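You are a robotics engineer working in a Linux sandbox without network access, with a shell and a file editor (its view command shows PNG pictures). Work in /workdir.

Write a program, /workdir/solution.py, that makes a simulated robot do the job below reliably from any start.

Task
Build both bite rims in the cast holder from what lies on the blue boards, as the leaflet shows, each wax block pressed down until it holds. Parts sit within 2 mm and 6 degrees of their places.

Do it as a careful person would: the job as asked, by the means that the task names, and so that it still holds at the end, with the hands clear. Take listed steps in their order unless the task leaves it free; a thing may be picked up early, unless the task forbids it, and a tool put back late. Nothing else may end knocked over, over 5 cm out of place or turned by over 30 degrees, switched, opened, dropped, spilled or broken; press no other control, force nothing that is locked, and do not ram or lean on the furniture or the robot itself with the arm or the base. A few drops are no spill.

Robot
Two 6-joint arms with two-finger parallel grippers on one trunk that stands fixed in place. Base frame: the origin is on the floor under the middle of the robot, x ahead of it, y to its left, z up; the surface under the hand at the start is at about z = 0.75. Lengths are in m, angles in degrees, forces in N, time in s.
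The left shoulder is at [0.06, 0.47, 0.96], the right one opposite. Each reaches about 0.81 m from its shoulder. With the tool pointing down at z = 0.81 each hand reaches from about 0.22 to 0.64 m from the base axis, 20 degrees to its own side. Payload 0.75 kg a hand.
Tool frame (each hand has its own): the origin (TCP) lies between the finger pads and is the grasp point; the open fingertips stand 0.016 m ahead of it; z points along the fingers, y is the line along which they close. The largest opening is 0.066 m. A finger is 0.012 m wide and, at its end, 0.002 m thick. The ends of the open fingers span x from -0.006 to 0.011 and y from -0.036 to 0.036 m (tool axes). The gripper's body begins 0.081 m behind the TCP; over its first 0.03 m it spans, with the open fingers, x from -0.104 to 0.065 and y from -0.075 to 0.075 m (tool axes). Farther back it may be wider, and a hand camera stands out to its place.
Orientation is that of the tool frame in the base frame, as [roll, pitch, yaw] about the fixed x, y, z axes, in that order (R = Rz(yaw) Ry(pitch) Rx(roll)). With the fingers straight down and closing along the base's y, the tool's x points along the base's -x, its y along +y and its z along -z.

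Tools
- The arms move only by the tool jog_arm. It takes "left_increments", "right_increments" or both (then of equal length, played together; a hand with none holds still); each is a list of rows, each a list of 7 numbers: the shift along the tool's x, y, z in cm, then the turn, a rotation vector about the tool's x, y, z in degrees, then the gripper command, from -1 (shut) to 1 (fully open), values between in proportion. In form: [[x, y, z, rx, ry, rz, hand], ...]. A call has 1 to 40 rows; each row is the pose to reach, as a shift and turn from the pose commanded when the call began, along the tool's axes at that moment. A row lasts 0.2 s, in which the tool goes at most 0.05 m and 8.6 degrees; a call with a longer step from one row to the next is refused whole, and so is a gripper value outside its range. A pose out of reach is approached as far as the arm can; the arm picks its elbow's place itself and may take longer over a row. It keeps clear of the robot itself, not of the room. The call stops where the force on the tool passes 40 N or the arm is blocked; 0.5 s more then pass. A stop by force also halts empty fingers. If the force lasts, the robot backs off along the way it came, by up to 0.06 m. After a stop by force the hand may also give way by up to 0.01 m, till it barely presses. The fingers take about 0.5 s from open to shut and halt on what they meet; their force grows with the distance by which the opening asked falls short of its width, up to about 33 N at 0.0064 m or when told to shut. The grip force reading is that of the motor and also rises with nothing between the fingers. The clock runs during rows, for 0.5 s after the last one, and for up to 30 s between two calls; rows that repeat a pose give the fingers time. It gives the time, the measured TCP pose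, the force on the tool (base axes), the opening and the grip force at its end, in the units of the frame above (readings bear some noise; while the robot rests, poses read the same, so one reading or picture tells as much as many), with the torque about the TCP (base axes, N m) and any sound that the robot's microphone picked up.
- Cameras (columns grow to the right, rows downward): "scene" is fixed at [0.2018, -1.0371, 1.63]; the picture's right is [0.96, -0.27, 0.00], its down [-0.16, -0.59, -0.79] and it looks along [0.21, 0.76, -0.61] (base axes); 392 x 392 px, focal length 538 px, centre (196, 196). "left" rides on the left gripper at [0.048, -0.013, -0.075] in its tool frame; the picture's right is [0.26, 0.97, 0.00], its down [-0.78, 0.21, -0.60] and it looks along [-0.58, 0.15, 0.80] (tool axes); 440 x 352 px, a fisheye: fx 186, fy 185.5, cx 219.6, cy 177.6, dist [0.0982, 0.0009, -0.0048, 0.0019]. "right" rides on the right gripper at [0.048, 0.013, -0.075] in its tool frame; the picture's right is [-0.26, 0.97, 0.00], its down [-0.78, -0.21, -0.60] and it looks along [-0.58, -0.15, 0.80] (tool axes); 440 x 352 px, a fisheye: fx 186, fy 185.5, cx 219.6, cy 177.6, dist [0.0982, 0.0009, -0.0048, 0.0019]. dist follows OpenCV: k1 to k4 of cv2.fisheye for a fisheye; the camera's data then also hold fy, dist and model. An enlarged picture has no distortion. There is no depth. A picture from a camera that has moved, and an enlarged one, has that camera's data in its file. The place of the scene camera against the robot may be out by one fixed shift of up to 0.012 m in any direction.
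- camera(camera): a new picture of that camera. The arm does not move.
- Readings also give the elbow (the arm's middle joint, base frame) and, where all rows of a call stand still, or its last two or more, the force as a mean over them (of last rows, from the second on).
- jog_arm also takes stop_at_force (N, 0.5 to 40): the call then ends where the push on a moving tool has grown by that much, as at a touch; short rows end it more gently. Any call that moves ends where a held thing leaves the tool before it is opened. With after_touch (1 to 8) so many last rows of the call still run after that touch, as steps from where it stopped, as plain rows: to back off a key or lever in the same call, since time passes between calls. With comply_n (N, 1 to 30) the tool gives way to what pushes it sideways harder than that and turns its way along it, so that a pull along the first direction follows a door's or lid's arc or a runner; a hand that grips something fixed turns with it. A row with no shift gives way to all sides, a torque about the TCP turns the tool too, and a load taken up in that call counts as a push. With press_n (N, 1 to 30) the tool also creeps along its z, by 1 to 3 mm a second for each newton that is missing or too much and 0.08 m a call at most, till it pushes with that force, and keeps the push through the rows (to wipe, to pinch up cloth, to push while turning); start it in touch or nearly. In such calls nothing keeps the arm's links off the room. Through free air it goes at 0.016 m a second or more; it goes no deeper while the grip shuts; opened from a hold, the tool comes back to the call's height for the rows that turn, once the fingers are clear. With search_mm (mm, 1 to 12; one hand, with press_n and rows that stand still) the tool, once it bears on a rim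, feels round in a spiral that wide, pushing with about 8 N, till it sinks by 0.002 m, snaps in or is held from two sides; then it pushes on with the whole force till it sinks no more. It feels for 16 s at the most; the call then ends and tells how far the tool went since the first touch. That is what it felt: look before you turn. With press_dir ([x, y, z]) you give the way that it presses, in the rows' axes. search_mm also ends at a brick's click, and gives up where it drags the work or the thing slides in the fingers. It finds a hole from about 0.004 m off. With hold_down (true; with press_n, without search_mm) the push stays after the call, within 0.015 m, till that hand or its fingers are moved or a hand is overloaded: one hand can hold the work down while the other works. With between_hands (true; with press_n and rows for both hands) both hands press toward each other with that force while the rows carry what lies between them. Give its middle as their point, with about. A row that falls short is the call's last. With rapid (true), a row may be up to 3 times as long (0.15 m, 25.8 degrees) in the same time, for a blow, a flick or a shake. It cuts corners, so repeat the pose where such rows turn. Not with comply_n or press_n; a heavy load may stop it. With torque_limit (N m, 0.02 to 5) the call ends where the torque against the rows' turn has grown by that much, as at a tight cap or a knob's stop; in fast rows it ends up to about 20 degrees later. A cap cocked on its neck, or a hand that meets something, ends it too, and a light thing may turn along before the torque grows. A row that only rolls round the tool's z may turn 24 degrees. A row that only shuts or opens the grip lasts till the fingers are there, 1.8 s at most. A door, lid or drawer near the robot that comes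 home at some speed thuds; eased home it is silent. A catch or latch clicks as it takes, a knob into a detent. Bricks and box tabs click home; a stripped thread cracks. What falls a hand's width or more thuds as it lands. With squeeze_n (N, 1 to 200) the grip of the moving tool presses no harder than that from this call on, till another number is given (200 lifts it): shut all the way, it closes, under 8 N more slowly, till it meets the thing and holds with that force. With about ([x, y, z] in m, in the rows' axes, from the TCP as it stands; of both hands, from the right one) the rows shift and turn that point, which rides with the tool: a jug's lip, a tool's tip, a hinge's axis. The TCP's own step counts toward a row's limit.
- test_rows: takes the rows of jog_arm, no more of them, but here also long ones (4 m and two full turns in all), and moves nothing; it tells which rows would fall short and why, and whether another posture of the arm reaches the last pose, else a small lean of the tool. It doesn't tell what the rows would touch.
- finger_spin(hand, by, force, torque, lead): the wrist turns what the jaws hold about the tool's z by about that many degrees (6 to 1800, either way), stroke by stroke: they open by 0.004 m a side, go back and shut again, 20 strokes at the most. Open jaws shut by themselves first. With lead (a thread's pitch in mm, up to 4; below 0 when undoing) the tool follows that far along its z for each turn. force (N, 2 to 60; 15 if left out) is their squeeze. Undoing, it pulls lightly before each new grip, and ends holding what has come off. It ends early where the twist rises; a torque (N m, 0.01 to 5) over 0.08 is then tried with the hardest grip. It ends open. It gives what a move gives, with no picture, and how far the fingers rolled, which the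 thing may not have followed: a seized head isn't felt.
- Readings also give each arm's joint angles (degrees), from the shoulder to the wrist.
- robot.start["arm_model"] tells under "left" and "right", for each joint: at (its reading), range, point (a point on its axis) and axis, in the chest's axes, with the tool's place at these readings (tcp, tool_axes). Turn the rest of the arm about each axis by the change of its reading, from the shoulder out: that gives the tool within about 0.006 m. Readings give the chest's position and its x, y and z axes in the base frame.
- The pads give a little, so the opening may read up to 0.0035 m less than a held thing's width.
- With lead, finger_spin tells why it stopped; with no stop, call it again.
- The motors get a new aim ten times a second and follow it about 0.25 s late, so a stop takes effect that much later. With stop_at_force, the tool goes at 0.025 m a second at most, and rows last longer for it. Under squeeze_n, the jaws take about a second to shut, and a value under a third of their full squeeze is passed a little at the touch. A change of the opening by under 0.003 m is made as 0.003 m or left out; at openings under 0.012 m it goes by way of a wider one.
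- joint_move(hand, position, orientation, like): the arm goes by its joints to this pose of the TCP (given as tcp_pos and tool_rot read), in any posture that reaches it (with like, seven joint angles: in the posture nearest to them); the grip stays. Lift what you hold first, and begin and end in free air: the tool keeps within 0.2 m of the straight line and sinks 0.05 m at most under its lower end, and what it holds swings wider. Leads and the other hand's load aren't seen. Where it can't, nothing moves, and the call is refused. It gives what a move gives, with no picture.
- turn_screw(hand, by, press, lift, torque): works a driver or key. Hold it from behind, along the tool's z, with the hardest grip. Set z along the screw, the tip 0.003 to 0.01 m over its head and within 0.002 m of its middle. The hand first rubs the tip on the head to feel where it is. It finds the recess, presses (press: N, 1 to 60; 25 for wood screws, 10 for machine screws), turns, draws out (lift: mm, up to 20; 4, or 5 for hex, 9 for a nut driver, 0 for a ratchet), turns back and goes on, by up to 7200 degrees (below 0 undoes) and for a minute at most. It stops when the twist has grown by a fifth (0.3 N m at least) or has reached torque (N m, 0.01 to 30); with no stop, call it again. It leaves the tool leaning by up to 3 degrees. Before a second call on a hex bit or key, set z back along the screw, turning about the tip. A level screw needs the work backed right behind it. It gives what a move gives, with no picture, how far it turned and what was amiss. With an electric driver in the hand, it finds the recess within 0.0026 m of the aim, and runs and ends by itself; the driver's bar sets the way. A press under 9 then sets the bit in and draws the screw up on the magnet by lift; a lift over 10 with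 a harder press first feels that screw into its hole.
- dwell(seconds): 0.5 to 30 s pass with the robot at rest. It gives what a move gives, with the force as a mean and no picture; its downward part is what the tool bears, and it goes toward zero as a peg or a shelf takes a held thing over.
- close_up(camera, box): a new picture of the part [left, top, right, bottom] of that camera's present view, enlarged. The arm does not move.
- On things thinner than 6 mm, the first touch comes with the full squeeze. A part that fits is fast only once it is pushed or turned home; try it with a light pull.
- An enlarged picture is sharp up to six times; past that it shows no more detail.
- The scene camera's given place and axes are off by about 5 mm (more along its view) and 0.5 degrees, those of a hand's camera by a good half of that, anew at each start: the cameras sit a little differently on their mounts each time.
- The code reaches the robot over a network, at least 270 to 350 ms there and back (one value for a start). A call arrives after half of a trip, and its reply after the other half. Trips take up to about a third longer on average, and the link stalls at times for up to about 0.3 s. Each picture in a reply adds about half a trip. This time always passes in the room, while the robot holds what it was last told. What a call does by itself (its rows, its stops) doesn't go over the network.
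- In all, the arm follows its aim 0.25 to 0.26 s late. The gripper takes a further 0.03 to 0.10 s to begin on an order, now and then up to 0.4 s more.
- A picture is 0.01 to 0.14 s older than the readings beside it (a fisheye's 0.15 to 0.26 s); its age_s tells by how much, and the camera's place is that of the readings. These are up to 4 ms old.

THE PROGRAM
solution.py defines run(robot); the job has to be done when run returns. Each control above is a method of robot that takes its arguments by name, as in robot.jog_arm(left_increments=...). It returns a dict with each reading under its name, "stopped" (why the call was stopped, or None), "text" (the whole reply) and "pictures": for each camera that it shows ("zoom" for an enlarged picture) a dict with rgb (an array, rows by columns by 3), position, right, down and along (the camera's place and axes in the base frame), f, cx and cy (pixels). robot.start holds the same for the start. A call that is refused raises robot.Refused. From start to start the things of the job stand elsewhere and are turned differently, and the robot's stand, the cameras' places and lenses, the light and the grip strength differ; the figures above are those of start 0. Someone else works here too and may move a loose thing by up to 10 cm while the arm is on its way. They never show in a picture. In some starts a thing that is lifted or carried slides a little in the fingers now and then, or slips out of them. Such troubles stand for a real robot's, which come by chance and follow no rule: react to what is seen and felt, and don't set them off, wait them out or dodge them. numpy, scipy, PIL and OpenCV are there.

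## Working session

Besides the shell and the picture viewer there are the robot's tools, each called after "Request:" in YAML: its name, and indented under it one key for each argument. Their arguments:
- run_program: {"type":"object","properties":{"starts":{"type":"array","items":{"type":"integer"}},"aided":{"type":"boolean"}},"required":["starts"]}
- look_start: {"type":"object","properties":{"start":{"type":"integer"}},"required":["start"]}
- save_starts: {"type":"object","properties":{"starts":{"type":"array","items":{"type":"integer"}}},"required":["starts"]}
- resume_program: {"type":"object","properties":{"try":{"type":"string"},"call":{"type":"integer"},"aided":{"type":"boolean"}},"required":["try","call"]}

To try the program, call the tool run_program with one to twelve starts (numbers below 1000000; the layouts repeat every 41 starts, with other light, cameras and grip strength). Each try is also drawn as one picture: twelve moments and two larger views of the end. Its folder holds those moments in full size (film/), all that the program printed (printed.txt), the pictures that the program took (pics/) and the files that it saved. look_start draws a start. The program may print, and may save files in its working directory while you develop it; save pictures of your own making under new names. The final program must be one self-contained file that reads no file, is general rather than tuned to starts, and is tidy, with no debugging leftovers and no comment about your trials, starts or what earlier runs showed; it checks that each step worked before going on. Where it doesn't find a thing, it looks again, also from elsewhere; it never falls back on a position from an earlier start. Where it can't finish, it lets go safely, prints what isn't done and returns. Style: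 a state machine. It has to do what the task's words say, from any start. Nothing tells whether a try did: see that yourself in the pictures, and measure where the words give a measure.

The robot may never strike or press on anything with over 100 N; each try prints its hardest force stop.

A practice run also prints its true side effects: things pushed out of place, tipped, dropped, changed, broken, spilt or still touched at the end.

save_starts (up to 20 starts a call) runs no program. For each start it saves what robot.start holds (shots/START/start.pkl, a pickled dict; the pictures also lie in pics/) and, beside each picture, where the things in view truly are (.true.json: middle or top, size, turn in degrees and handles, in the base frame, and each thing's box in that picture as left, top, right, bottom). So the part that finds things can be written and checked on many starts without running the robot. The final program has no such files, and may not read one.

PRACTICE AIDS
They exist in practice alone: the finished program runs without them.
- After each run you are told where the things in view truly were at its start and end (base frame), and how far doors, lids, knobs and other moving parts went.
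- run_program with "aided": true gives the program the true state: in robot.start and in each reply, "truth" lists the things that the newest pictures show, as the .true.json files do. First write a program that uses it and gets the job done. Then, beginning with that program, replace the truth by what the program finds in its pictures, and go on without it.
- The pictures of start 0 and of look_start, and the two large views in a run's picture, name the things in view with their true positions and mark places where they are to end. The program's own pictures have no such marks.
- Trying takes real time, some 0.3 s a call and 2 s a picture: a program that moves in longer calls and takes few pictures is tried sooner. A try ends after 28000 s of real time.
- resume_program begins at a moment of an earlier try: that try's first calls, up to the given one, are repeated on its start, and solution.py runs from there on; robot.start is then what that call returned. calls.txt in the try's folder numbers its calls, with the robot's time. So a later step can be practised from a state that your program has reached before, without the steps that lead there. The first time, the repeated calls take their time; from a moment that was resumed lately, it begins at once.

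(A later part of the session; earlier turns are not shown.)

Request:
run_program:
  starts: [20,21,22,23,24,25,26,27,28,29,30]
  aided: true

```text
start 20: the program ran to its end; ended at 659 s after 286 calls; force stops 0; side effects: none; picture: runs/021_start20/film.png
truly, at the start (base frame, m): twin cast holder middle [0.532, -0.005, 0.758], turned -15.0 degrees; mint upper jaw cast middle [0.407, 0.277, 0.769], turned -146.0 degrees; upper baseplate middle [0.539, 0.279, 0.763], turned 0.0 degrees; yellow lower jaw cast middle [0.471, -0.22, 0.774], turned 148.0 degrees; lower baseplate middle [0.453, -0.326, 0.763], turned -135.0 degrees; curved wax block middle [0.42, 0.154, 0.756], turned -172.0 degrees; straight red wax block middle [0.569, 0.22, 0.762], turned 66.0 degrees; straight red wax block middle [0.486, 0.392, 0.764], turned -95.0 degrees; straight pink wax block middle [0.57, 0.153, 0.756], turned -96.0 degrees; straight pink wax block middle [0.659, -0.129, 0.756], turned 170.0 degrees; right bite rim board middle [0.459, -0.236, 0.754], turned -93.0 degrees; left bite rim board middle [0.463, 0.293, 0.754], turned -85.0 degrees; brass flame snuffer middle [0.627, 0.192, 0.756], turned -100.0 degrees
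truly, at the end (base frame, m): twin cast holder middle [0.532, -0.005, 0.758], turned -15.0 degrees; mint upper jaw cast middle [0.488, 0.007, 0.773], turned -15.0 degrees; upper baseplate middle [0.488, 0.005, 0.782], turned -15.0 degrees; yellow lower jaw cast middle [0.471, -0.22, 0.774], turned 148.0 degrees; lower baseplate middle [0.453, -0.326, 0.763], turned -135.0 degrees; curved wax block middle [0.485, -0.005, 0.793], turned -16.0 degrees; straight red wax block middle [0.569, 0.221, 0.762], turned 62.0 degrees; straight red wax block middle [0.473, 0.025, 0.793], turned 166.0 degrees; straight pink wax block middle [0.57, 0.153, 0.756], turned -96.0 degrees; straight pink wax block middle [0.659, -0.129, 0.756], turned 170.0 degrees; left bite rim board middle [0.463, 0.293, 0.754], turned -85.0 degrees; right bite rim board middle [0.459, -0.236, 0.754], turned -93.0 degrees; kitchen scale tare button middle [0.644, 0.475, 0.769], slid to -0.0 (shut 0.0, open 0.002); green mixing bowl middle [0.68, 0.36, 0.788], turned -90.0 degrees
truly, parts that move: kitchen scale tare button slides from 0 (shut) to 2 (open) mm: -0 at the start, -0 to -0 on the way, -0 at the end; top bench drawer unit drawer slides from 0 (shut) to 495 (open) mm: 0 at the start, 0 to 0 on the way, 0 at the end; articulator upper arm turns from 0 (shut) to 115 (open) degrees: -0 at the start, -0 to -0 on the way, -0 at the end; second bench drawer unit drawer slides from 0 (shut) to 495 (open) mm: 0 at the start, 0 to 0 on the way, 0 at the end
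Setback in approach: no hand can bring the second red block to its place
Setback in approach: no hand can bring the second red block to its place
Setback in approach: no hand can bring the second red block to its place
Setback in approach: no hand can bring the second red block to its place
Setback in approach: no hand can bring the second red block to its place
Setback in approach: no hand can bring the second red block to its place
Setback in approach: no hand can bring the second red block to its place
Setback in approach: no hand can bring the second red block to its place
Setback in approach: no hand can bring the second red block to its place
Setback in approach: no hand can bring the second red block to its place
Setback in approach: no hand can bring the second red block to its place
Not done: second red block, yellow cast, lower baseplate, first pink block, second pink block
calls 287 cpu 103

start 21: the program ran to its end; ended at 639 s after 288 calls; force stops 0; side effects: none; picture: runs/021_start21/film.png
truly, at the start (base frame, m): twin cast holder middle [0.587, 0.075, 0.758], turned -90.0 degrees; mint upper jaw cast middle [0.523, 0.427, 0.769], turned 63.0 degrees; upper baseplate middle [0.452, 0.036, 0.755], turned -35.0 degrees; yellow lower jaw cast middle [0.484, -0.138, 0.774], turned -137.0 degrees; lower baseplate middle [0.537, -0.309, 0.759], turned 134.0 degrees; curved wax block middle [0.496, 0.336, 0.764], turned 142.0 degrees; straight red wax block middle [0.512, 0.17, 0.756], turned -91.0 degrees; straight red wax block middle [0.46, 0.113, 0.756], turned -97.0 degrees; straight pink wax block middle [0.575, 0.189, 0.756], turned -75.0 degrees; straight pink wax block middle [0.606, -0.066, 0.755], turned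 -64.0 degrees; left bite rim board middle [0.511, 0.341, 0.754], turned -97.0 degrees; right bite rim board middle [0.526, -0.189, 0.754], turned -84.0 degrees
truly, at the end (base frame, m): twin cast holder middle [0.587, 0.075, 0.758], turned -90.0 degrees; mint upper jaw cast middle [0.587, 0.121, 0.773], turned -90.0 degrees; upper baseplate middle [0.585, 0.121, 0.782], turned -90.0 degrees; yellow lower jaw cast middle [0.484, -0.138, 0.774], turned -137.0 degrees; lower baseplate middle [0.537, -0.309, 0.759], turned 134.0 degrees; curved wax block middle [0.574, 0.121, 0.793], turned -91.0 degrees; straight red wax block middle [0.6, 0.14, 0.793], turned -90.0 degrees; straight red wax block middle [0.6, 0.101, 0.793], turned -90.0 degrees; straight pink wax block middle [0.575, 0.189, 0.756], turned -75.0 degrees; straight pink wax block middle [0.606, -0.066, 0.755], turned -64.0 degrees; left bite rim board middle [0.511, 0.341, 0.754], turned -97.0 degrees; right bite rim board middle [0.526, -0.189, 0.754], turned -84.0 degrees
truly, parts that move: top bench drawer unit drawer slides from 0 (shut) to 495 (open) mm: 0 at the start, 0 to 0 on the way, 0 at the end; kitchen scale tare button slides from 0 (shut) to 2 (open) mm: -0 at the start, -0 to -0 on the way, -0 at the end; articulator upper arm turns from 0 (shut) to 115 (open) degrees: -0 at the start, -0 to -0 on the way, -0 at the end
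Setback in approach: no hand can bring the yellow cast to its place
Setback in approach: no hand can bring the yellow cast to its place
Setback in approach: no hand can bring the yellow cast to its place
Setback in approach: no hand can bring the yellow cast to its place
Setback in approach: no hand can bring the yellow cast to its place
Setback in approach: no hand can bring the yellow cast to its place
Setback in approach: no hand can bring the yellow cast to its place
Setback in approach: no hand can bring the yellow cast to its place
Setback in approach: no hand can bring the yellow cast to its place
Setback in approach: no hand can bring the yellow cast to its place
Setback in approach: no hand can bring the yellow cast to its place
Not done: yellow cast, lower baseplate, first pink block, second pink block
calls 289 cpu 60

start 22: the program ran to its end; ended at 1018 s after 421 calls; force stops 0; side effects: none; picture: runs/021_start22/film.png
truly, at the start (base frame, m): twin cast holder middle [0.512, 0.016, 0.758], turned -109.0 degrees; mint upper jaw cast middle [0.484, 0.396, 0.765], turned 108.0 degrees; upper baseplate middle [0.482, 0.275, 0.763], turned -169.0 degrees; yellow lower jaw cast middle [0.387, 0.057, 0.766], turned -11.0 degrees; lower baseplate middle [0.538, -0.167, 0.759], turned 41.0 degrees; curved wax block middle [0.301, 0.272, 0.756], turned -46.0 degrees; straight red wax block middle [0.413, 0.246, 0.764], turned 137.0 degrees; straight red wax block middle [0.394, 0.402, 0.756], turned -101.0 degrees; straight pink wax block middle [0.305, -0.138, 0.755], turned 28.0 degrees; straight pink wax block middle [0.335, -0.223, 0.764], turned 20.0 degrees; left bite rim board middle [0.431, 0.27, 0.754], turned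 -93.0 degrees; right bite rim board middle [0.415, -0.2, 0.754], turned -90.0 degrees; brass flame snuffer middle [0.577, 0.192, 0.756], turned -100.0 degrees; green mixing bowl middle [0.63, 0.36, 0.788], turned -90.0 degrees; plaster mixing spatula middle [0.683, 0.241, 0.755], turned -28.0 degrees; kitchen scale tare button middle [0.594, 0.475, 0.769], slid to -0.0 (shut 0.0, open 0.002)
truly, at the end (base frame, m): twin cast holder middle [0.512, 0.016, 0.758], turned -109.0 degrees; mint upper jaw cast middle [0.527, 0.059, 0.773], turned -110.0 degrees; upper baseplate middle [0.525, 0.06, 0.782], turned -111.0 degrees; yellow lower jaw cast middle [0.498, -0.027, 0.778], turned -109.0 degrees; lower baseplate middle [0.5, -0.028, 0.782], turned -108.0 degrees; curved wax block middle [0.514, 0.064, 0.793], turned -109.0 degrees; straight red wax block middle [0.532, 0.037, 0.793], turned 71.0 degrees; straight red wax block middle [0.546, 0.073, 0.793], turned 69.0 degrees; straight pink wax block middle [0.502, -0.049, 0.793], turned 70.0 degrees; straight pink wax block middle [0.514, -0.012, 0.793], turned -108.0 degrees; left bite rim board middle [0.431, 0.27, 0.754], turned -93.0 degrees; kitchen scale tare button middle [0.594, 0.475, 0.769], slid to -0.0 (shut 0.0, open 0.002); right bite rim board middle [0.415, -0.2, 0.754], turned -90.0 degrees; green mixing bowl middle [0.63, 0.36, 0.788], turned -90.0 degrees; mint cast with wax rim middle [0.632, -0.538, 0.766], turned -88.0 degrees; cream note middle [0.735, -0.528, 1.012], turned -90.0 degrees
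truly, parts that move: kitchen scale tare button slides from 0 (shut) to 2 (open) mm: -0 at the start, -0 to -0 on the way, -0 at the end; tooth case lid turns from 0 (shut) to 150 (open) degrees: -0 at the start, -0 to -0 on the way, -0 at the end; top bench drawer unit drawer slides from 0 (shut) to 495 (open) mm: 0 at the start, 0 to 0 on the way, 0 at the end; articulator upper arm turns from 0 (shut) to 115 (open) degrees: -0 at the start, -0 to -0 on the way, -0 at the end; second bench drawer unit drawer slides from 0 (shut) to 495 (open) mm: 0 at the start, 0 to 0 on the way, 0 at the end
Setback in grasp: the upper baseplate is not where it was expected
Both bite rims are built.
calls 422 cpu 92

start 23: the program ran to its end; ended at 1000 s after 456 calls; force stops 0; side effects: none; picture: runs/021_start23/film.png
truly, at the start (base frame, m): twin cast holder middle [0.526, 0.074, 0.758], turned 20.0 degrees; mint upper jaw cast middle [0.387, 0.399, 0.768], turned 122.0 degrees; upper baseplate middle [0.357, 0.152, 0.758], turned 38.0 degrees; yellow lower jaw cast middle [0.35, 0.008, 0.766], turned -98.0 degrees; lower baseplate middle [0.445, -0.265, 0.759], turned -78.0 degrees; curved wax block middle [0.478, 0.344, 0.762], turned -168.0 degrees; straight red wax block middle [0.443, 0.214, 0.764], turned 1.0 degrees; straight red wax block middle [0.481, 0.295, 0.761], turned 116.0 degrees; straight pink wax block middle [0.29, 0.05, 0.756], turned -21.0 degrees; straight pink wax block middle [0.48, -0.175, 0.755], turned 105.0 degrees; right bite rim board middle [0.37, -0.156, 0.754], turned -84.0 degrees; left bite rim board middle [0.381, 0.289, 0.754], turned -84.0 degrees; brass flame snuffer middle [0.527, 0.242, 0.756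], turned -100.0 degrees; black phone middle [0.713, -0.13, 0.829], turned -46.0 degrees; green mixing bowl middle [0.58, 0.41, 0.788], turned -90.0 degrees; plaster mixing spatula middle [0.633, 0.291, 0.755], turned -28.0 degrees
truly, at the end (base frame, m): twin cast holder middle [0.526, 0.074, 0.758], turned 20.0 degrees; mint upper jaw cast middle [0.484, 0.059, 0.773], turned 20.0 degrees; upper baseplate middle [0.485, 0.057, 0.782], turned 21.0 degrees; yellow lower jaw cast middle [0.567, 0.09, 0.778], turned 20.0 degrees; lower baseplate middle [0.566, 0.093, 0.782], turned 20.0 degrees; curved wax block middle [0.489, 0.047, 0.793], turned 18.0 degrees; straight red wax block middle [0.498, 0.078, 0.793], turned 21.0 degrees; straight red wax block middle [0.461, 0.065, 0.793], turned 20.0 degrees; straight pink wax block middle [0.545, 0.093, 0.793], turned 20.0 degrees; straight pink wax block middle [0.582, 0.107, 0.793], turned 20.0 degrees; left bite rim board middle [0.381, 0.289, 0.754], turned -84.0 degrees; kitchen scale tare button middle [0.544, 0.525, 0.769], slid to -0.0 (shut 0.0, open 0.002); green mixing bowl middle [0.584, 0.412, 0.788], turned -88.0 degrees; mint cast with wax rim middle [0.582, -0.488, 0.766], turned -88.0 degrees; cream note middle [0.685, -0.478, 1.012], turned -90.0 degrees; beige note middle [0.693, -0.397, 1.012], turned -90.0 degrees
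truly, parts that move: tooth case lid turns from 0 (shut) to 150 (open) degrees: -0 at the start, -0 to -0 on the way, -0 at the end; articulator upper arm turns from 0 (shut) to 115 (open) degrees: -0 at the start, -0 to -0 on the way, -0 at the end; kitchen scale tare button slides from 0 (shut) to 2 (open) mm: -0 at the start, -0 to -0 on the way, -0 at the end; top bench drawer unit drawer slides from 0 (shut) to 495 (open) mm: 0 at the start, 0 to 0 on the way, 0 at the end
Both bite rims are built.
calls 457 cpu 107

start 24: the program ran to its end; ended at 955 s after 435 calls; force stops 0; side effects: none; picture: runs/021_start24/film.png
truly, at the start (base frame, m): twin cast holder middle [0.42, 0.009, 0.758], turned 154.0 degrees; mint upper jaw cast middle [0.461, 0.416, 0.761], turned 90.0 degrees; upper baseplate middle [0.265, 0.087, 0.755], turned -24.0 degrees; yellow lower jaw cast middle [0.328, -0.156, 0.774], turned -60.0 degrees; lower baseplate middle [0.359, -0.313, 0.763], turned -171.0 degrees; curved wax block middle [0.378, 0.179, 0.764], turned -29.0 degrees; straight red wax block middle [0.29, 0.331, 0.764], turned -176.0 degrees; straight red wax block middle [0.285, -0.045, 0.756], turned 150.0 degrees; straight pink wax block middle [0.352, 0.11, 0.756], turned -81.0 degrees; straight pink wax block middle [0.487, -0.205, 0.76], turned -107.0 degrees; left bite rim board middle [0.361, 0.244, 0.754], turned -93.0 degrees; brass flame snuffer middle [0.527, 0.192, 0.756], turned -100.0 degrees; right bite rim board middle [0.373, -0.243, 0.754], turned -102.0 degrees; green mixing bowl middle [0.58, 0.36, 0.788], turned -90.0 degrees; plaster mixing spatula middle [0.633, 0.241, 0.755], turned -28.0 degrees; yellow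 note middle [0.692, -0.332, 1.027], turned -90.0 degrees
truly, at the end (base frame, m): twin cast holder middle [0.42, 0.009, 0.758], turned 154.0 degrees; mint upper jaw cast middle [0.46, -0.011, 0.773], turned 154.0 degrees; upper baseplate middle [0.46, -0.009, 0.782], turned 154.0 degrees; yellow lower jaw cast middle [0.379, 0.028, 0.778], turned 156.0 degrees; lower baseplate middle [0.378, 0.026, 0.782], turned 156.0 degrees; curved wax block middle [0.465, 0.001, 0.793], turned 153.0 degrees; straight red wax block middle [0.436, -0.014, 0.793], turned -26.0 degrees; straight red wax block middle [0.471, -0.031, 0.793], turned 153.0 degrees; straight pink wax block middle [0.356, 0.026, 0.793], turned -26.0 degrees; straight pink wax block middle [0.392, 0.01, 0.793], turned -25.0 degrees; left bite rim board middle [0.361, 0.244, 0.754], turned -93.0 degrees; right bite rim board middle [0.373, -0.243, 0.754], turned -102.0 degrees; green mixing bowl middle [0.58, 0.36, 0.788], turned -90.0 degrees; mint cast with wax rim middle [0.583, -0.537, 0.766], turned -88.0 degrees; cream note middle [0.685, -0.528, 1.012], turned -90.0 degrees; beige note middle [0.693, -0.447, 1.012], turned -90.0 degrees
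truly, parts that move: tooth case lid turns from 0 (shut) to 150 (open) degrees: -0 at the start, -0 to -0 on the way, -0 at the end; tooth case lid turns from 0 (shut) to 150 (open) degrees: -0 at the start, -0 to -0 on the way, -0 at the end; tooth case lid turns from 0 (shut) to 150 (open) degrees: -0 at the start, -0 to -0 on the way, -0 at the end; articulator upper arm turns from 0 (shut) to 115 (open) degrees: -0 at the start, -0 to -0 on the way, -0 at the end; kitchen scale tare button slides from 0 (shut) to 2 (open) mm: -0 at the start, -0 to -0 on the way, -0 at the end
Setback in grasp: the left arm was stopped: stopped in row 6 (left hand): the held thing left the tool; the commanded pose is now the measured one
Setback in approach: the mint cast is not where it was expected
Both bite rims are built.
calls 436 cpu 82

start 25: the program ran to its end; ended at 924 s after 434 calls; force stops 0; side effects: none; picture: runs/021_start25/film.png
truly, at the start (base frame, m): twin cast holder middle [0.474, 0.057, 0.758], turned -14.0 degrees; mint upper jaw cast middle [0.313, 0.203, 0.769], turned -133.0 degrees; upper baseplate middle [0.428, 0.271, 0.763], turned 64.0 degrees; yellow lower jaw cast middle [0.45, -0.261, 0.771], turned 89.0 degrees; lower baseplate middle [0.342, -0.198, 0.763], turned -32.0 degrees; curved wax block middle [0.4, 0.468, 0.756], turned -138.0 degrees; straight red wax block middle [0.429, 0.202, 0.764], turned 22.0 degrees; straight red wax block middle [0.295, -0.006, 0.756], turned 14.0 degrees; straight pink wax block middle [0.34, 0.084, 0.756], turned -122.0 degrees; straight pink wax block middle [0.418, -0.037, 0.761], turned 147.0 degrees; right bite rim board middle [0.365, -0.143, 0.754], turned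 -92.0 degrees; left bite rim board middle [0.369, 0.267, 0.754], turned -101.0 degrees; green mixing bowl middle [0.58, 0.41, 0.788], turned -90.0 degrees; brass flame snuffer middle [0.527, 0.242, 0.756], turned -100.0 degrees; plaster mixing spatula middle [0.633, 0.291, 0.755], turned -28.0 degrees; kitchen scale tare button middle [0.544, 0.525, 0.769], slid to -0.0 (shut 0.0, open 0.002)
truly, at the end (base frame, m): twin cast holder middle [0.474, 0.057, 0.758], turned -14.0 degrees; mint upper jaw cast middle [0.43, 0.069, 0.773], turned -14.0 degrees; upper baseplate middle [0.429, 0.067, 0.782], turned -14.0 degrees; yellow lower jaw cast middle [0.517, 0.046, 0.778], turned -13.0 degrees; lower baseplate middle [0.517, 0.05, 0.782], turned -13.0 degrees; curved wax block middle [0.426, 0.057, 0.793], turned -14.0 degrees; straight red wax block middle [0.451, 0.077, 0.793], turned 166.0 degrees; straight red wax block middle [0.413, 0.087, 0.793], turned 166.0 degrees; straight pink wax block middle [0.5, 0.062, 0.793], turned -13.0 degrees; straight pink wax block middle [0.538, 0.053, 0.793], turned -14.0 degrees; left bite rim board middle [0.369, 0.267, 0.754], turned -101.0 degrees; kitchen scale tare button middle [0.544, 0.525, 0.769], slid to -0.0 (shut 0.0, open 0.002); green mixing bowl middle [0.58, 0.41, 0.788], turned -90.0 degrees; mint cast with wax rim middle [0.582, -0.488, 0.766], turned -88.0 degrees; cream note middle [0.685, -0.478, 1.012], turned -90.0 degrees; beige note middle [0.693, -0.397, 1.012], turned -90.0 degrees
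truly, parts that move: kitchen scale tare button slides from 0 (shut) to 2 (open) mm: -0 at the start, -0 to -0 on the way, -0 at the end; tooth case lid turns from 0 (shut) to 150 (open) degrees: -0 at the start, -0 to -0 on the way, -0 at the end; articulator upper arm turns from 0 (shut) to 115 (open) degrees: -0 at the start, -0 to -0 on the way, -0 at the end
Setback in approach: the mint cast is not where it was expected
Both bite rims are built.
calls 435 cpu 77

start 26: the program ran to its end; ended at 896 s after 393 calls; force stops 0; side effects: none; picture: runs/021_start26/film.png
truly, at the start (base frame, m): twin cast holder middle [0.409, 0.018, 0.758], turned -87.0 degrees; mint upper jaw cast middle [0.379, 0.379, 0.765], turned 141.0 degrees; upper baseplate middle [0.365, 0.268, 0.763], turned 169.0 degrees; yellow lower jaw cast middle [0.464, -0.213, 0.774], turned 4.0 degrees; lower baseplate middle [0.362, -0.313, 0.763], turned 115.0 degrees; curved wax block middle [0.295, 0.032, 0.756], turned -175.0 degrees; straight red wax block middle [0.242, 0.288, 0.756], turned 127.0 degrees; straight red wax block middle [0.304, 0.414, 0.756], turned -28.0 degrees; straight pink wax block middle [0.331, 0.108, 0.756], turned -131.0 degrees; straight pink wax block middle [0.282, -0.153, 0.755], turned -161.0 degrees; right bite rim board middle [0.388, -0.227, 0.754], turned -92.0 degrees; left bite rim board middle [0.365, 0.25, 0.754], turned -90.0 degrees; brass flame snuffer middle [0.527, 0.192, 0.756], turned -100.0 degrees; green mixing bowl middle [0.58, 0.36, 0.788], turned -90.0 degrees; black phone middle [0.713, -0.18, 0.829], turned -46.0 degrees; plaster mixing spatula middle [0.633, 0.241, 0.755], turned -28.0 degrees
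truly, at the end (base frame, m): twin cast holder middle [0.409, 0.018, 0.758], turned -87.0 degrees; mint upper jaw cast middle [0.407, 0.064, 0.773], turned -87.0 degrees; upper baseplate middle [0.405, 0.064, 0.782], turned -87.0 degrees; yellow lower jaw cast middle [0.412, -0.027, 0.778], turned -87.0 degrees; lower baseplate middle [0.415, -0.026, 0.782], turned -86.0 degrees; curved wax block middle [0.394, 0.063, 0.793], turned -88.0 degrees; straight red wax block middle [0.422, 0.045, 0.793], turned -87.0 degrees; straight red wax block middle [0.419, 0.084, 0.793], turned 93.0 degrees; straight pink wax block middle [0.422, -0.006, 0.793], turned 94.0 degrees; straight pink wax block middle [0.424, -0.045, 0.793], turned 93.0 degrees; left bite rim board middle [0.365, 0.25, 0.754], turned -90.0 degrees; right bite rim board middle [0.389, -0.227, 0.754], turned -92.0 degrees; green mixing bowl middle [0.58, 0.36, 0.788], turned -90.0 degrees; mint cast with wax rim middle [0.583, -0.537, 0.766], turned -88.0 degrees; beige note middle [0.693, -0.447, 1.012], turned -90.0 degrees; cream note middle [0.685, -0.528, 1.012], turned -90.0 degrees
truly, parts that move: kitchen scale tare button slides from 0 (shut) to 2 (open) mm: -0 at the start, -0 to -0 on the way, -0 at the end; tooth case lid turns from 0 (shut) to 150 (open) degrees: -0 at the start, -0 to -0 on the way, -0 at the end; tooth case lid turns from 0 (shut) to 150 (open) degrees: -0 at the start, -0 to -0 on the way, -0 at the end; tooth case lid turns from 0 (shut) to 150 (open) degrees: -0 at the start, -0 to -0 on the way, -0 at the end; tooth case lid turns from 0 (shut) to 150 (open) degrees: -0 at the start, -0 to -0 on the way, -0 at the end; articulator upper arm turns from 0 (shut) to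 115 (open) degrees: -0 at the start, -0 to -0 on the way, -0 at the end; second bench drawer unit drawer slides from 0 (shut) to 495 (open) mm: 0 at the start, 0 to 0 on the way, 0 at the end
Both bite rims are built.
calls 394 cpu 82

start 27: the program ran to its end; ended at 238 s after 118 calls; force stops 0; side effects: none; picture: runs/021_start27/film.png
truly, at the start (base frame, m): twin cast holder middle [0.57, 0.026, 0.758], turned -174.0 degrees; mint upper jaw cast middle [0.515, 0.304, 0.769], turned 132.0 degrees; upper baseplate middle [0.596, 0.175, 0.763], turned 95.0 degrees; yellow lower jaw cast middle [0.6, -0.075, 0.766], turned 85.0 degrees; lower baseplate middle [0.495, -0.273, 0.763], turned -76.0 degrees; curved wax block middle [0.484, 0.155, 0.764], turned 130.0 degrees; straight red wax block middle [0.502, 0.421, 0.756], turned -133.0 degrees; straight red wax block middle [0.436, 0.241, 0.764], turned -71.0 degrees; straight pink wax block middle [0.427, 0.046, 0.756], turned -44.0 degrees; straight pink wax block middle [0.415, -0.222, 0.761], turned 98.0 degrees; left bite rim board middle [0.523, 0.25, 0.754], turned -78.0 degrees; right bite rim board middle [0.525, -0.246, 0.754], turned -79.0 degrees
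truly, at the end (base frame, m): twin cast holder middle [0.57, 0.026, 0.758], turned -174.0 degrees; mint upper jaw cast middle [0.515, 0.304, 0.769], turned 132.0 degrees; upper baseplate middle [0.596, 0.175, 0.763], turned 95.0 degrees; yellow lower jaw cast middle [0.6, -0.075, 0.766], turned 85.0 degrees; lower baseplate middle [0.495, -0.273, 0.763], turned -76.0 degrees; curved wax block middle [0.484, 0.155, 0.764], turned 130.0 degrees; straight red wax block middle [0.502, 0.421, 0.756], turned -133.0 degrees; straight red wax block middle [0.436, 0.241, 0.764], turned -71.0 degrees; straight pink wax block middle [0.427, 0.046, 0.756], turned -44.0 degrees; straight pink wax block middle [0.415, -0.222, 0.761], turned 98.0 degrees; left bite rim board middle [0.523, 0.25, 0.754], turned -78.0 degrees; right bite rim board middle [0.525, -0.246, 0.754], turned -79.0 degrees
truly, parts that move: top bench drawer unit drawer slides from 0 (shut) to 495 (open) mm: 0 at the start, 0 to 0 on the way, 0 at the end; kitchen scale tare button slides from 0 (shut) to 2 (open) mm: -0 at the start, -0 to -0 on the way, -0 at the end; articulator upper arm turns from 0 (shut) to 115 (open) degrees: -0 at the start, -0 to -0 on the way, -0 at the end
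Setback in approach: no hand can bring the mint cast to its place
Setback in approach: no hand can bring the mint cast to its place
Setback in approach: no hand can bring the mint cast to its place
Setback in approach: no hand can bring the mint cast to its place
Setback in approach: no hand can bring the mint cast to its place
Setback in approach: no hand can bring the mint cast to its place
Setback in approach: no hand can bring the mint cast to its place
Setback in approach: no hand can bring the mint cast to its place
Setback in approach: no hand can bring the mint cast to its place
Setback in approach: no hand can bring the mint cast to its place
Setback in approach: no hand can bring the mint cast to its place
Not done: mint cast, upper baseplate, curved block, first red block, second red block, yellow cast, lower baseplate, first pink block, second pink block
calls 119 cpu 26

start 28: the program ran to its end; ended at 1481 s after 687 calls; force stops 0; side effects: rims front is still touched; rims upper is still touched; picture: runs/021_start28/film.png
truly, at the start (base frame, m): twin cast holder middle [0.566, 0.072, 0.758], turned -52.0 degrees; mint upper jaw cast middle [0.416, 0.46, 0.761], turned 120.0 degrees; upper baseplate middle [0.424, 0.293, 0.763], turned -169.0 degrees; yellow lower jaw cast middle [0.596, -0.103, 0.771], turned 93.0 degrees; lower baseplate middle [0.427, 0.111, 0.755], turned -69.0 degrees; curved wax block middle [0.537, 0.451, 0.756], turned -147.0 degrees; straight red wax block middle [0.447, 0.038, 0.756], turned -72.0 degrees; straight red wax block middle [0.533, 0.292, 0.764], turned 83.0 degrees; straight pink wax block middle [0.478, -0.186, 0.764], turned 29.0 degrees; right bite rim board middle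 [0.482, -0.142, 0.754], turned -89.0 degrees; left bite rim board middle [0.465, 0.3, 0.754], turned -90.0 degrees; brass flame snuffer middle [0.627, 0.242, 0.756], turned -100.0 degrees
truly, at the end (base frame, m): twin cast holder middle [0.566, 0.072, 0.758], turned -52.0 degrees; mint upper jaw cast middle [0.539, 0.109, 0.773], turned -51.0 degrees; upper baseplate middle [0.278, 0.439, 0.982], turned 3.0 degrees; yellow lower jaw cast middle [0.596, -0.103, 0.771], turned 93.0 degrees; lower baseplate middle [0.427, 0.111, 0.755], turned -69.0 degrees; curved wax block middle [0.283, 0.424, 0.99], turned -2.0 degrees; straight red wax block middle [0.266, 0.45, 1.003], turned 3.0 degrees; straight red wax block middle [0.302, 0.452, 0.987], turned -178.0 degrees; straight pink wax block middle [0.514, -0.295, 0.756], turned 139.0 degrees; straight pink wax block middle [0.478, -0.186, 0.764], turned 29.0 degrees; left bite rim board middle [0.466, 0.299, 0.754], turned -90.0 degrees; kitchen scale tare button middle [0.644, 0.525, 0.769], slid to -0.0 (shut 0.0, open 0.002); green mixing bowl middle [0.68, 0.41, 0.788], turned -90.0 degrees; right bite rim board middle [0.482, -0.142, 0.754], turned -89.0 degrees; mint cast with wax rim middle [0.682, -0.488, 0.766], turned -88.0 degrees
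truly, parts that move: kitchen scale tare button slides from 0 (shut) to 2 (open) mm: -0 at the start, -0 to -0 on the way, -0 at the end; top bench drawer unit drawer slides from 0 (shut) to 495 (open) mm: 0 at the start, 0 to 0 on the way, 0 at the end; tooth case lid turns from 0 (shut) to 150 (open) degrees: -0 at the start, -0 to -0 on the way, -0 at the end; articulator upper arm turns from 0 (shut) to 115 (open) degrees: -0 at the start, -0 to -0 on the way, -0 at the end; second bench drawer unit drawer slides from 0 (shut) to 495 (open) mm: 0 at the start, 0 to 0 on the way, 0 at the end
Setback in align: the second red block cannot be brought over its place
Setback in press: the second red block does not take hold
Setback in align: the upper baseplate is not where it was expected
Setback in approach: the upper baseplate is not where it was expected
Setback in approach: the second red block is not where it was expected
Setback in release: the cast holder is not where it was expected
Setback in review: the holder cannot be found
Setback in review: the holder cannot be found
Setback in review: the holder cannot be found
Setback in review: the holder cannot be found
Setback in review: the holder cannot be found
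Setback in review: the holder cannot be found
Setback in review: the holder cannot be found
Setback in review: the holder cannot be found
Setback in review: the holder cannot be found
Setback in review: the holder cannot be found
Setback in review: the holder cannot be found
Not done: yellow cast, lower baseplate, first pink block, second pink block
calls 688 cpu 100

start 29: the program ran to its end; ended at 803 s after 360 calls; force stops 0; side effects: none; picture: runs/021_start29/film.png
truly, at the start (base frame, m): twin cast holder middle [0.448, 0.028, 0.758], turned -7.0 degrees; mint upper jaw cast middle [0.325, 0.218, 0.768], turned -119.0 degrees; upper baseplate middle [0.358, 0.353, 0.759], turned 134.0 degrees; yellow lower jaw cast middle [0.342, -0.24, 0.774], turned -108.0 degrees; lower baseplate middle [0.458, -0.118, 0.755], turned 16.0 degrees; curved wax block middle [0.525, 0.367, 0.756], turned 109.0 degrees; straight red wax block middle [0.51, 0.174, 0.764], turned -56.0 degrees; straight red wax block middle [0.321, -0.032, 0.756], turned -16.0 degrees; straight pink wax block middle [0.548, -0.222, 0.756], turned 97.0 degrees; straight pink wax block middle [0.523, -0.089, 0.756], turned -21.0 degrees; left bite rim board middle [0.428, 0.222, 0.754], turned -91.0 degrees; right bite rim board middle [0.415, -0.25, 0.754], turned -90.0 degrees; brass flame snuffer middle [0.577, 0.142, 0.756], turned -100.0 degrees; green mixing bowl middle [0.63, 0.31, 0.788], turned -90.0 degrees
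truly, at the end (base frame, m): twin cast holder middle [0.448, 0.028, 0.758], turned -7.0 degrees; mint upper jaw cast middle [0.403, 0.034, 0.773], turned -8.0 degrees; upper baseplate middle [0.402, 0.033, 0.782], turned -8.0 degrees; yellow lower jaw cast middle [0.492, 0.022, 0.778], turned -7.0 degrees; lower baseplate middle [0.492, 0.025, 0.782], turned -7.0 degrees; curved wax block middle [0.401, 0.022, 0.793], turned -8.0 degrees; straight red wax block middle [0.424, 0.045, 0.793], turned 173.0 degrees; straight red wax block middle [0.385, 0.05, 0.793], turned -7.0 degrees; straight pink wax block middle [0.512, 0.031, 0.793], turned 174.0 degrees; straight pink wax block middle [0.473, 0.035, 0.793], turned 173.0 degrees; right bite rim board middle [0.415, -0.25, 0.754], turned -90.0 degrees; left bite rim board middle [0.428, 0.222, 0.754], turned -91.0 degrees; mint cast with wax rim middle [0.632, -0.588, 0.766], turned -88.0 degrees; green mixing bowl middle [0.63, 0.31, 0.788], turned -90.0 degrees; beige note middle [0.743, -0.497, 1.012], turned -90.0 degrees; kitchen scale middle [0.68, 0.48, 0.759], turned -90.0 degrees
truly, parts that move: top bench drawer unit drawer slides from 0 (shut) to 495 (open) mm: 0 at the start, 0 to 0 on the way, 0 at the end; kitchen scale tare button slides from 0 (shut) to 2 (open) mm: -0 at the start, -0 to -0 on the way, -0 at the end; tooth case lid turns from 0 (shut) to 150 (open) degrees: -0 at the start, -0 to -0 on the way, -0 at the end; articulator upper arm turns from 0 (shut) to 115 (open) degrees: -0 at the start, -0 to -0 on the way, -0 at the end
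Both bite rims are built.
calls 361 cpu 73

start 30: the program ran to its end; ended at 919 s after 413 calls; force stops 0; side effects: none; picture: runs/021_start30/film.png
truly, at the start (base frame, m): twin cast holder middle [0.511, -0.037, 0.758], turned 4.0 degrees; mint upper jaw cast middle [0.328, 0.19, 0.769], turned -43.0 degrees; upper baseplate middle [0.326, -0.073, 0.755], turned 160.0 degrees; yellow lower jaw cast middle [0.546, -0.188, 0.774], turned 52.0 degrees; lower baseplate middle [0.504, -0.358, 0.759], turned -14.0 degrees; curved wax block middle [0.424, 0.262, 0.76], turned 180.0 degrees; straight red wax block middle [0.356, 0.328, 0.756], turned -95.0 degrees; straight red wax block middle [0.328, 0.014, 0.756], turned 63.0 degrees; straight pink wax block middle [0.358, -0.189, 0.756], turned -81.0 degrees; straight pink wax block middle [0.525, -0.254, 0.764], turned 177.0 degrees; left bite rim board middle [0.415, 0.15, 0.754], turned -90.0 degrees; right bite rim board middle [0.523, -0.23, 0.754], turned -80.0 degrees; brass flame snuffer middle [0.577, 0.092, 0.756], turned -100.0 degrees; yellow note middle [0.742, -0.432, 1.027], turned -90.0 degrees; white plastic dish middle [0.755, -0.414, 1.067], turned -90.0 degrees
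truly, at the end (base frame, m): twin cast holder middle [0.511, -0.037, 0.758], turned 4.0 degrees; mint upper jaw cast middle [0.465, -0.04, 0.773], turned 4.0 degrees; upper baseplate middle [0.465, -0.042, 0.782], turned 4.0 degrees; yellow lower jaw cast middle [0.555, -0.033, 0.778], turned 4.0 degrees; lower baseplate middle [0.554, -0.03, 0.782], turned 5.0 degrees; curved wax block middle [0.466, -0.053, 0.793], turned 5.0 degrees; straight red wax block middle [0.445, -0.028, 0.793], turned 4.0 degrees; straight red wax block middle [0.484, -0.026, 0.793], turned -175.0 degrees; straight pink wax block middle [0.534, -0.024, 0.793], turned -175.0 degrees; straight pink wax block middle [0.573, -0.021, 0.793], turned -175.0 degrees; kitchen scale tare button middle [0.594, 0.375, 0.769], slid to -0.0 (shut 0.0, open 0.002); right bite rim board middle [0.523, -0.23, 0.754], turned -80.0 degrees; left bite rim board middle [0.416, 0.149, 0.754], turned -90.0 degrees; mint cast with wax rim middle [0.632, -0.638, 0.766], turned -88.0 degrees; green mixing bowl middle [0.63, 0.26, 0.788], turned -90.0 degrees; yellow note middle [0.742, -0.432, 1.027], turned -90.0 degrees
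truly, parts that move: kitchen scale tare button slides from 0 (shut) to 2 (open) mm: -0 at the start, -0 to -0 on the way, -0 at the end; top bench drawer unit drawer slides from 0 (shut) to 495 (open) mm: 0 at the start, 0 to 0 on the way, 0 at the end; tooth case lid turns from 0 (shut) to 150 (open) degrees: -0 at the start, -0 to -0 on the way, -0 at the end; articulator upper arm turns from 0 (shut) to 115 (open) degrees: -0 at the start, -0 to -0 on the way, -0 at the end
Both bite rims are built.
calls 414 cpu 80
```

Request:
save_starts:
  starts: [20,21,22,23,24,25,26,27,28,29,30]

```text
shots/20: start.pkl, pics/000_scene.true.json, pics/000_right.true.json, pics/000_left.true.json
shots/21: start.pkl, pics/000_scene.true.json, pics/000_right.true.json, pics/000_left.true.json
shots/22: start.pkl, pics/000_scene.true.json, pics/000_right.true.json, pics/000_left.true.json
shots/23: start.pkl, pics/000_scene.true.json, pics/000_right.true.json, pics/000_left.true.json
shots/24: start.pkl, pics/000_scene.true.json, pics/000_right.true.json, pics/000_left.true.json
shots/25: start.pkl, pics/000_scene.true.json, pics/000_right.true.json, pics/000_left.true.json
shots/26: start.pkl, pics/000_scene.true.json, pics/000_right.true.json, pics/000_left.true.json
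shots/27: start.pkl, pics/000_scene.true.json, pics/000_right.true.json, pics/000_left.true.json
shots/28: start.pkl, pics/000_scene.true.json, pics/000_right.true.json, pics/000_left.true.json
shots/29: start.pkl, pics/000_scene.true.json, pics/000_right.true.json, pics/000_left.true.json
shots/30: start.pkl, pics/000_scene.true.json, pics/000_right.true.json, pics/000_left.true.json
```

```bash
cd /workdir; tail -n 75 runs/021_start20/trace.txt | head -42 | cut -c1-170; echo; grep -n "hold\|XX\|stage\|done\|snap\|press\|grip" runs/021_start28/trace.txt | sed -n 18,90p | cut -c1-150
```

```text
 181  377     press 1 [-1.22, -1.29, 7.33]
 182  379     grip 64.0 -> 64.5
 184  381     obs *78 78 78 s [83, 70, 76]  err[-0.1  2.1  1.0] yaw  0.2 tilt 0.1/0.0 miss [-0.5  0.0  0.7 -0.1 -0.1 -0.0] H err[ 0.2  2.5 -0.1] 
 184  381 done release upper baseplate [ 487.9    8.1  782.2]
 184  381   hold curved block left w 10 lean -24 q [-32.7  51.7  67.5 -17.1  79.8 -38.3] cost 0.7+2.5
 187  398     obs *79 79 s [82]  err[-0.9  1.7  0.2] yaw  0.3 tilt 0.1/0.0
 189  403     obs *74 74 s [78]  err[-0.4  2.0  0.4] yaw  0.1 tilt 0.1/0.0
 191  408     settle 1 calls [ 0.6 -0.3 -0.6 -0.1 -0.2 -0.1]
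 192  410     grip 0.0 -> 12.1
 194  412     obs 68 68 *68 68 s [74]  err[-0.3  2.7 -0.8] yaw -0.4 tilt 1.7/1.0 held [-0.4  1.7 -0.6  0.2  1.1 -3.8]
 197  428     obs *60 60 s [67, 80, 79]  err[ 0.4  2.0  0.1] yaw  0.1 tilt 0.6/1.0 miss [-0.4  0.8 40.4  0.1  0.4 -0.2] H err[ 1.1  2.1 -0.4] 
 199  432     obs *60 60 s [65, 82, 79]  err[ 0.1  1.8  0.5] yaw  0.2 tilt 1.2/1.0 miss [ 0.7 -0.0  3.3  0.5 -1.2 -0.5] H err[ 1.0  1.9  0.1] 
 201  434     obs *61 61 s [67, 83, 78]  err[ 0.4  1.6  0.3] yaw -0.3 tilt 0.3/1.0 miss [ 0.1 -0.0  4.0  0.1 -0.4 -0.1] H err[ 1.0  2.0  0.2] 
 203  437     obs *59 59 s [65, 86, 78]  err[-0.3  2.9  0.3] yaw -0.5 tilt 0.2/1.0 miss [ 0.9 -1.1  2.3  0.2 -0.3 -0.9] H err[ 0.5  2.6 -0.1] 
 205  441     settle 1 calls [ 0.2 -0.4  0.1 -0.1 -0.1  0.2]
 207  443     obs *61 61 s [67, 83, 80]  err[ 0.8  1.8  0.2] yaw  0.2 tilt 0.7/1.0 miss [ 0.3 -0.5  2.2 -0.3 -0.6 -0.2] H err[ 1.2  1.6 -0.1] 
 210  448    !! heard: snap
 211  449     press 3 [8.9, -11.22, 18.5]
 212  451     grip 19.5 -> 19.8
 214  454     obs *72 73 73 s [77, 82, 79]  err[ 0.2  1.4  0.5] yaw  0.2 tilt 0.4/0.0 miss [-0.2  0.1  0.2 -0.5  0.1 -0.1] H err[ 1.0  1.6  0.4] 
 214  454 done release curved block [486.4  -3.7 793.3]
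 214  454   hold first red block left w 10 lean -10 q [-9.9 38.5 88.5 -1.1 62.8 -8.3] cost 7.0+15.7
 217  467     obs *70 69 50 38 s [72] A err[-1.8  1.6 -0.2] yaw  0.2 tilt 0.0/0.0
 217  467   hold first red block left w 10 lean -8 q [-9.5 37.5 90.7 -2.0 59.9 -7.3] cost 0.0+9.5
 219  472     obs *66 66 s [68] A err[-1.6  1.6 -0.2] yaw  0.2 tilt 0.1/0.0
 223  480     settle 3 calls [-0.4 -0.3  0.6  0.2  0.4 -0.1]
 224  482     grip 0.0 -> 9.0
 226  484     obs *64 65 s [67] A err[-1.3  1.7 -0.8] yaw  0.3 tilt 0.2/0.0 held [-0.1  0.1  1.0  0.1 -0.3  0.0]
 226  484   stage [ 490.0  370.0  764.0] 0 0
 228  493     obs *65 64 s [68] A err[-1.6  1.9 -0.8] yaw -0.1 tilt 0.2/0.0 held [-0.1  0.1  0.8  0.0 -0.3  0.0]
 231  499     grip 19.0 -> 18.9
 233  502     obs *66 67 48 32 s [69]  err[-1.6  1.8 -0.2] yaw  0.1 tilt 0.1/0.0
 233  502 done set_down first red block [ 490.4  370.8  763.8]
 233  502   hold first red block left w 10 lean -24 q [ -0.9  34.8 100.2 -33.9  49.3 -71.4] cost 0.7+1.8
 236  516     obs *67 69 48 40 s [70]  err[-1.9  1.1  0.3] yaw  0.0 tilt 0.1/0.0
 238  521     obs *67 68 s [69]  err[-2.0  1.1 -0.2] yaw  0.1 tilt 0.0/0.0
 240  525     grip 0.0 -> 9.0
 242  528     obs *57 59 s [64]  err[-1.4  0.6 -0.7] yaw  0.1 tilt 0.4/1.0 held [-0.0  0.1 -1.2 -0.0 -0.0  0.0]
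 244  534     obs *70 68 s [74, 72, 79]  err[ 0.4  1.7 -0.8] yaw  0.2 tilt 0.6/1.0 miss [ 0.6 -2.3 44.2 -0.1 -0.6  0.2] H err[ 0.6  2.4 -0.1] 
 246  539     settle 1 calls [ 0.2 -0.6  0.6 -0.2 -0.4 -0.1]
 247  539     obs *69 68 s [73, 68, 79]  err[ 0.5  1.5 -0.4] yaw -0.1 tilt 0.6/1.0 miss [ 0.4 -0.4 15.8  0.1 -0.5 -0.2] H err[ 0.5  2.2 -0.1] 
 250  545     settle 2 calls [-0.2 -0.1  1.0 -0.3  0.4 -0.1]

55: 176  391     grip 0.0 -> 8.8
62: 189  412    !! heard: snap
63: 190  414     press 2 [9.4, -8.16, 15.37]
64: 191  416     grip 19.0 -> 18.9
66: 193  418 done release first red block [ 536.8  129.4  793.2]
67: 193  418   hold second red block left w 24 lean 15 q [ -25.8   46.7   73.4   13.4   65.2 -120.3] cost 2.4+46.0
71: 200  440     grip 0.0 -> 22.7
87: 266  549   XX align the second red block cannot be brought over its place
88: 268  554 done recover second red block [ 559.4  100.6  838.0]
105: 337  665     press 6 [5.25, -3.66, 35.3]
106: 337  665   XX press the second red block does not take hold
108: 339  669 done recover second red block [ 557.3  102.5  839.4]
109: 339  669   stage [ 480.0  170.0  756.0] 60 0
112: 346  687     grip 33.0 -> 32.9
114: 348  689 done set_down second red block [ 479.4  170.1  756.9]
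115: 348  689   hold second red block left w 24 lean 16 q [-28.9  45.6  77.5 -20.5  56.4  96.7] cost 2.5+46.0
120: 357  715     grip 0.0 -> 22.7
123: 361  724   XX observe the upper baseplate is not where it was expected
124: 363  728 done recover second red block [ 556.4  101.2  835.8]
125: 363  728   stage [ 590.0  180.0  756.0] 0 0
128: 370  743     grip 33.0 -> 32.9
130: 372  746 done set_down second red block [ 591.3  178.6  756.7]
132: 377  754   XX observe the upper baseplate is not where it was expected
134: 379  760   XX observe the upper baseplate is not where it was expected
136: 381  765   XX observe the upper baseplate is not where it was expected
138: 384  777   XX observe the upper baseplate is not where it was expected
140: 386  783   XX observe the upper baseplate is not where it was expected
141: 386  783 done review second red block [ 591.3  178.6  756.7]
142: 386  783   hold upper baseplate left w 55 lean -24 q [-45.0  62.7  40.2  23.3  75.2  83.1] cost 5.0+4.2
144: 388  789   XX observe the upper baseplate is not where it was expected
145: 390  792 done recover upper baseplate [ 536.9  103.1  788.2]
146: 394  799 done search upper baseplate [ 597.2  108.5  776.0]
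147: 394  799   hold upper baseplate left w 16 lean -24 q [ -21.5   61.2   53.0  -45.2   51.8 -148.5] cost 14.7+26.5
152: 405  833     grip 0.0 -> 16.1
154: 407  836   stage [ 510.0  240.0  768.8] 180 0
156: 414  864     grip 24.5 -> 25.2
158: 416  867 done set_down upper baseplate [ 512.8  235.6  770.4]
159: 416  867   hold upper baseplate left w 55 lean -25 q [-17.9  40.2  89.7 -35.3  44.2 -90.1] cost 0.8+4.2
164: 425  898     grip 0.0 -> 53.6
169: 436  927     press 1 [9.39, -10.61, 15.29]
170: 437  929     grip 64.0 -> 63.7
172: 439  931 done release upper baseplate [ 535.8  105.3  787.6]
173: 439  931   hold second red block left w 24 lean 24 q [-32.6  50.4  69.7  18.3  39.2 -50.0] cost 3.3+46.3
175: 441  941   XX observe the second red block is not where it was expected
176: 443  945 done recover second red block [ 591.3  178.6  756.7]
177: 448  949 done search second red block [ 613.5  126.5  758.6]
178: 448  949   hold second red block left w 24 lean 25 q [-37.1  63.1  43.9  20.3  54.9 -59.5] cost 6.2+46.3
183: 460  976     grip 0.0 -> 23.1
194: 482 1012    !! heard: snap
195: 483 1013     press 3 [1.14, -0.92, 22.5]
196: 484 1015     grip 33.0 -> 32.9
198: 486 1018   XX observe the cast holder is not where it was expected
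199: 488 1021 done recover second red block [ 560.7   97.8  793.0]
200: 504 1056   XX review the holder cannot be found
201: 506 1060 done recover yellow cast [ 594.3 -105.0  771.4]
202: 522 1097   XX review the holder cannot be found
203: 524 1102 done recover yellow cast [ 594.3 -105.0  771.4]
204: 540 1139   XX review the holder cannot be found
205: 542 1143 done recover yellow cast [ 594.3 -105.0  771.4]
206: 558 1180   XX review the holder cannot be found
207: 560 1185 done recover yellow cast [ 594.3 -105.0  771.4]
208: 576 1221   XX review the holder cannot be found
209: 578 1226 done recover yellow cast [ 594.3 -105.0  771.4]
210: 594 1263   XX review the holder cannot be found
211: 596 1267 done recover yellow cast [ 594.3 -105.0  771.4]
212: 612 1304   XX review the holder cannot be found
213: 614 1309 done recover yellow cast [ 594.3 -105.0  771.4]
214: 630 1346   XX review the holder cannot be found
215: 632 1350 done recover yellow cast [ 594.3 -105.0  771.4]
216: 648 1388   XX review the holder cannot be found
217: 650 1392 done recover yellow cast [ 594.3 -105.0  771.4]
218: 666 1428   XX review the holder cannot be found
219: 668 1433 done recover yellow cast [ 594.3 -105.0  771.4]
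```

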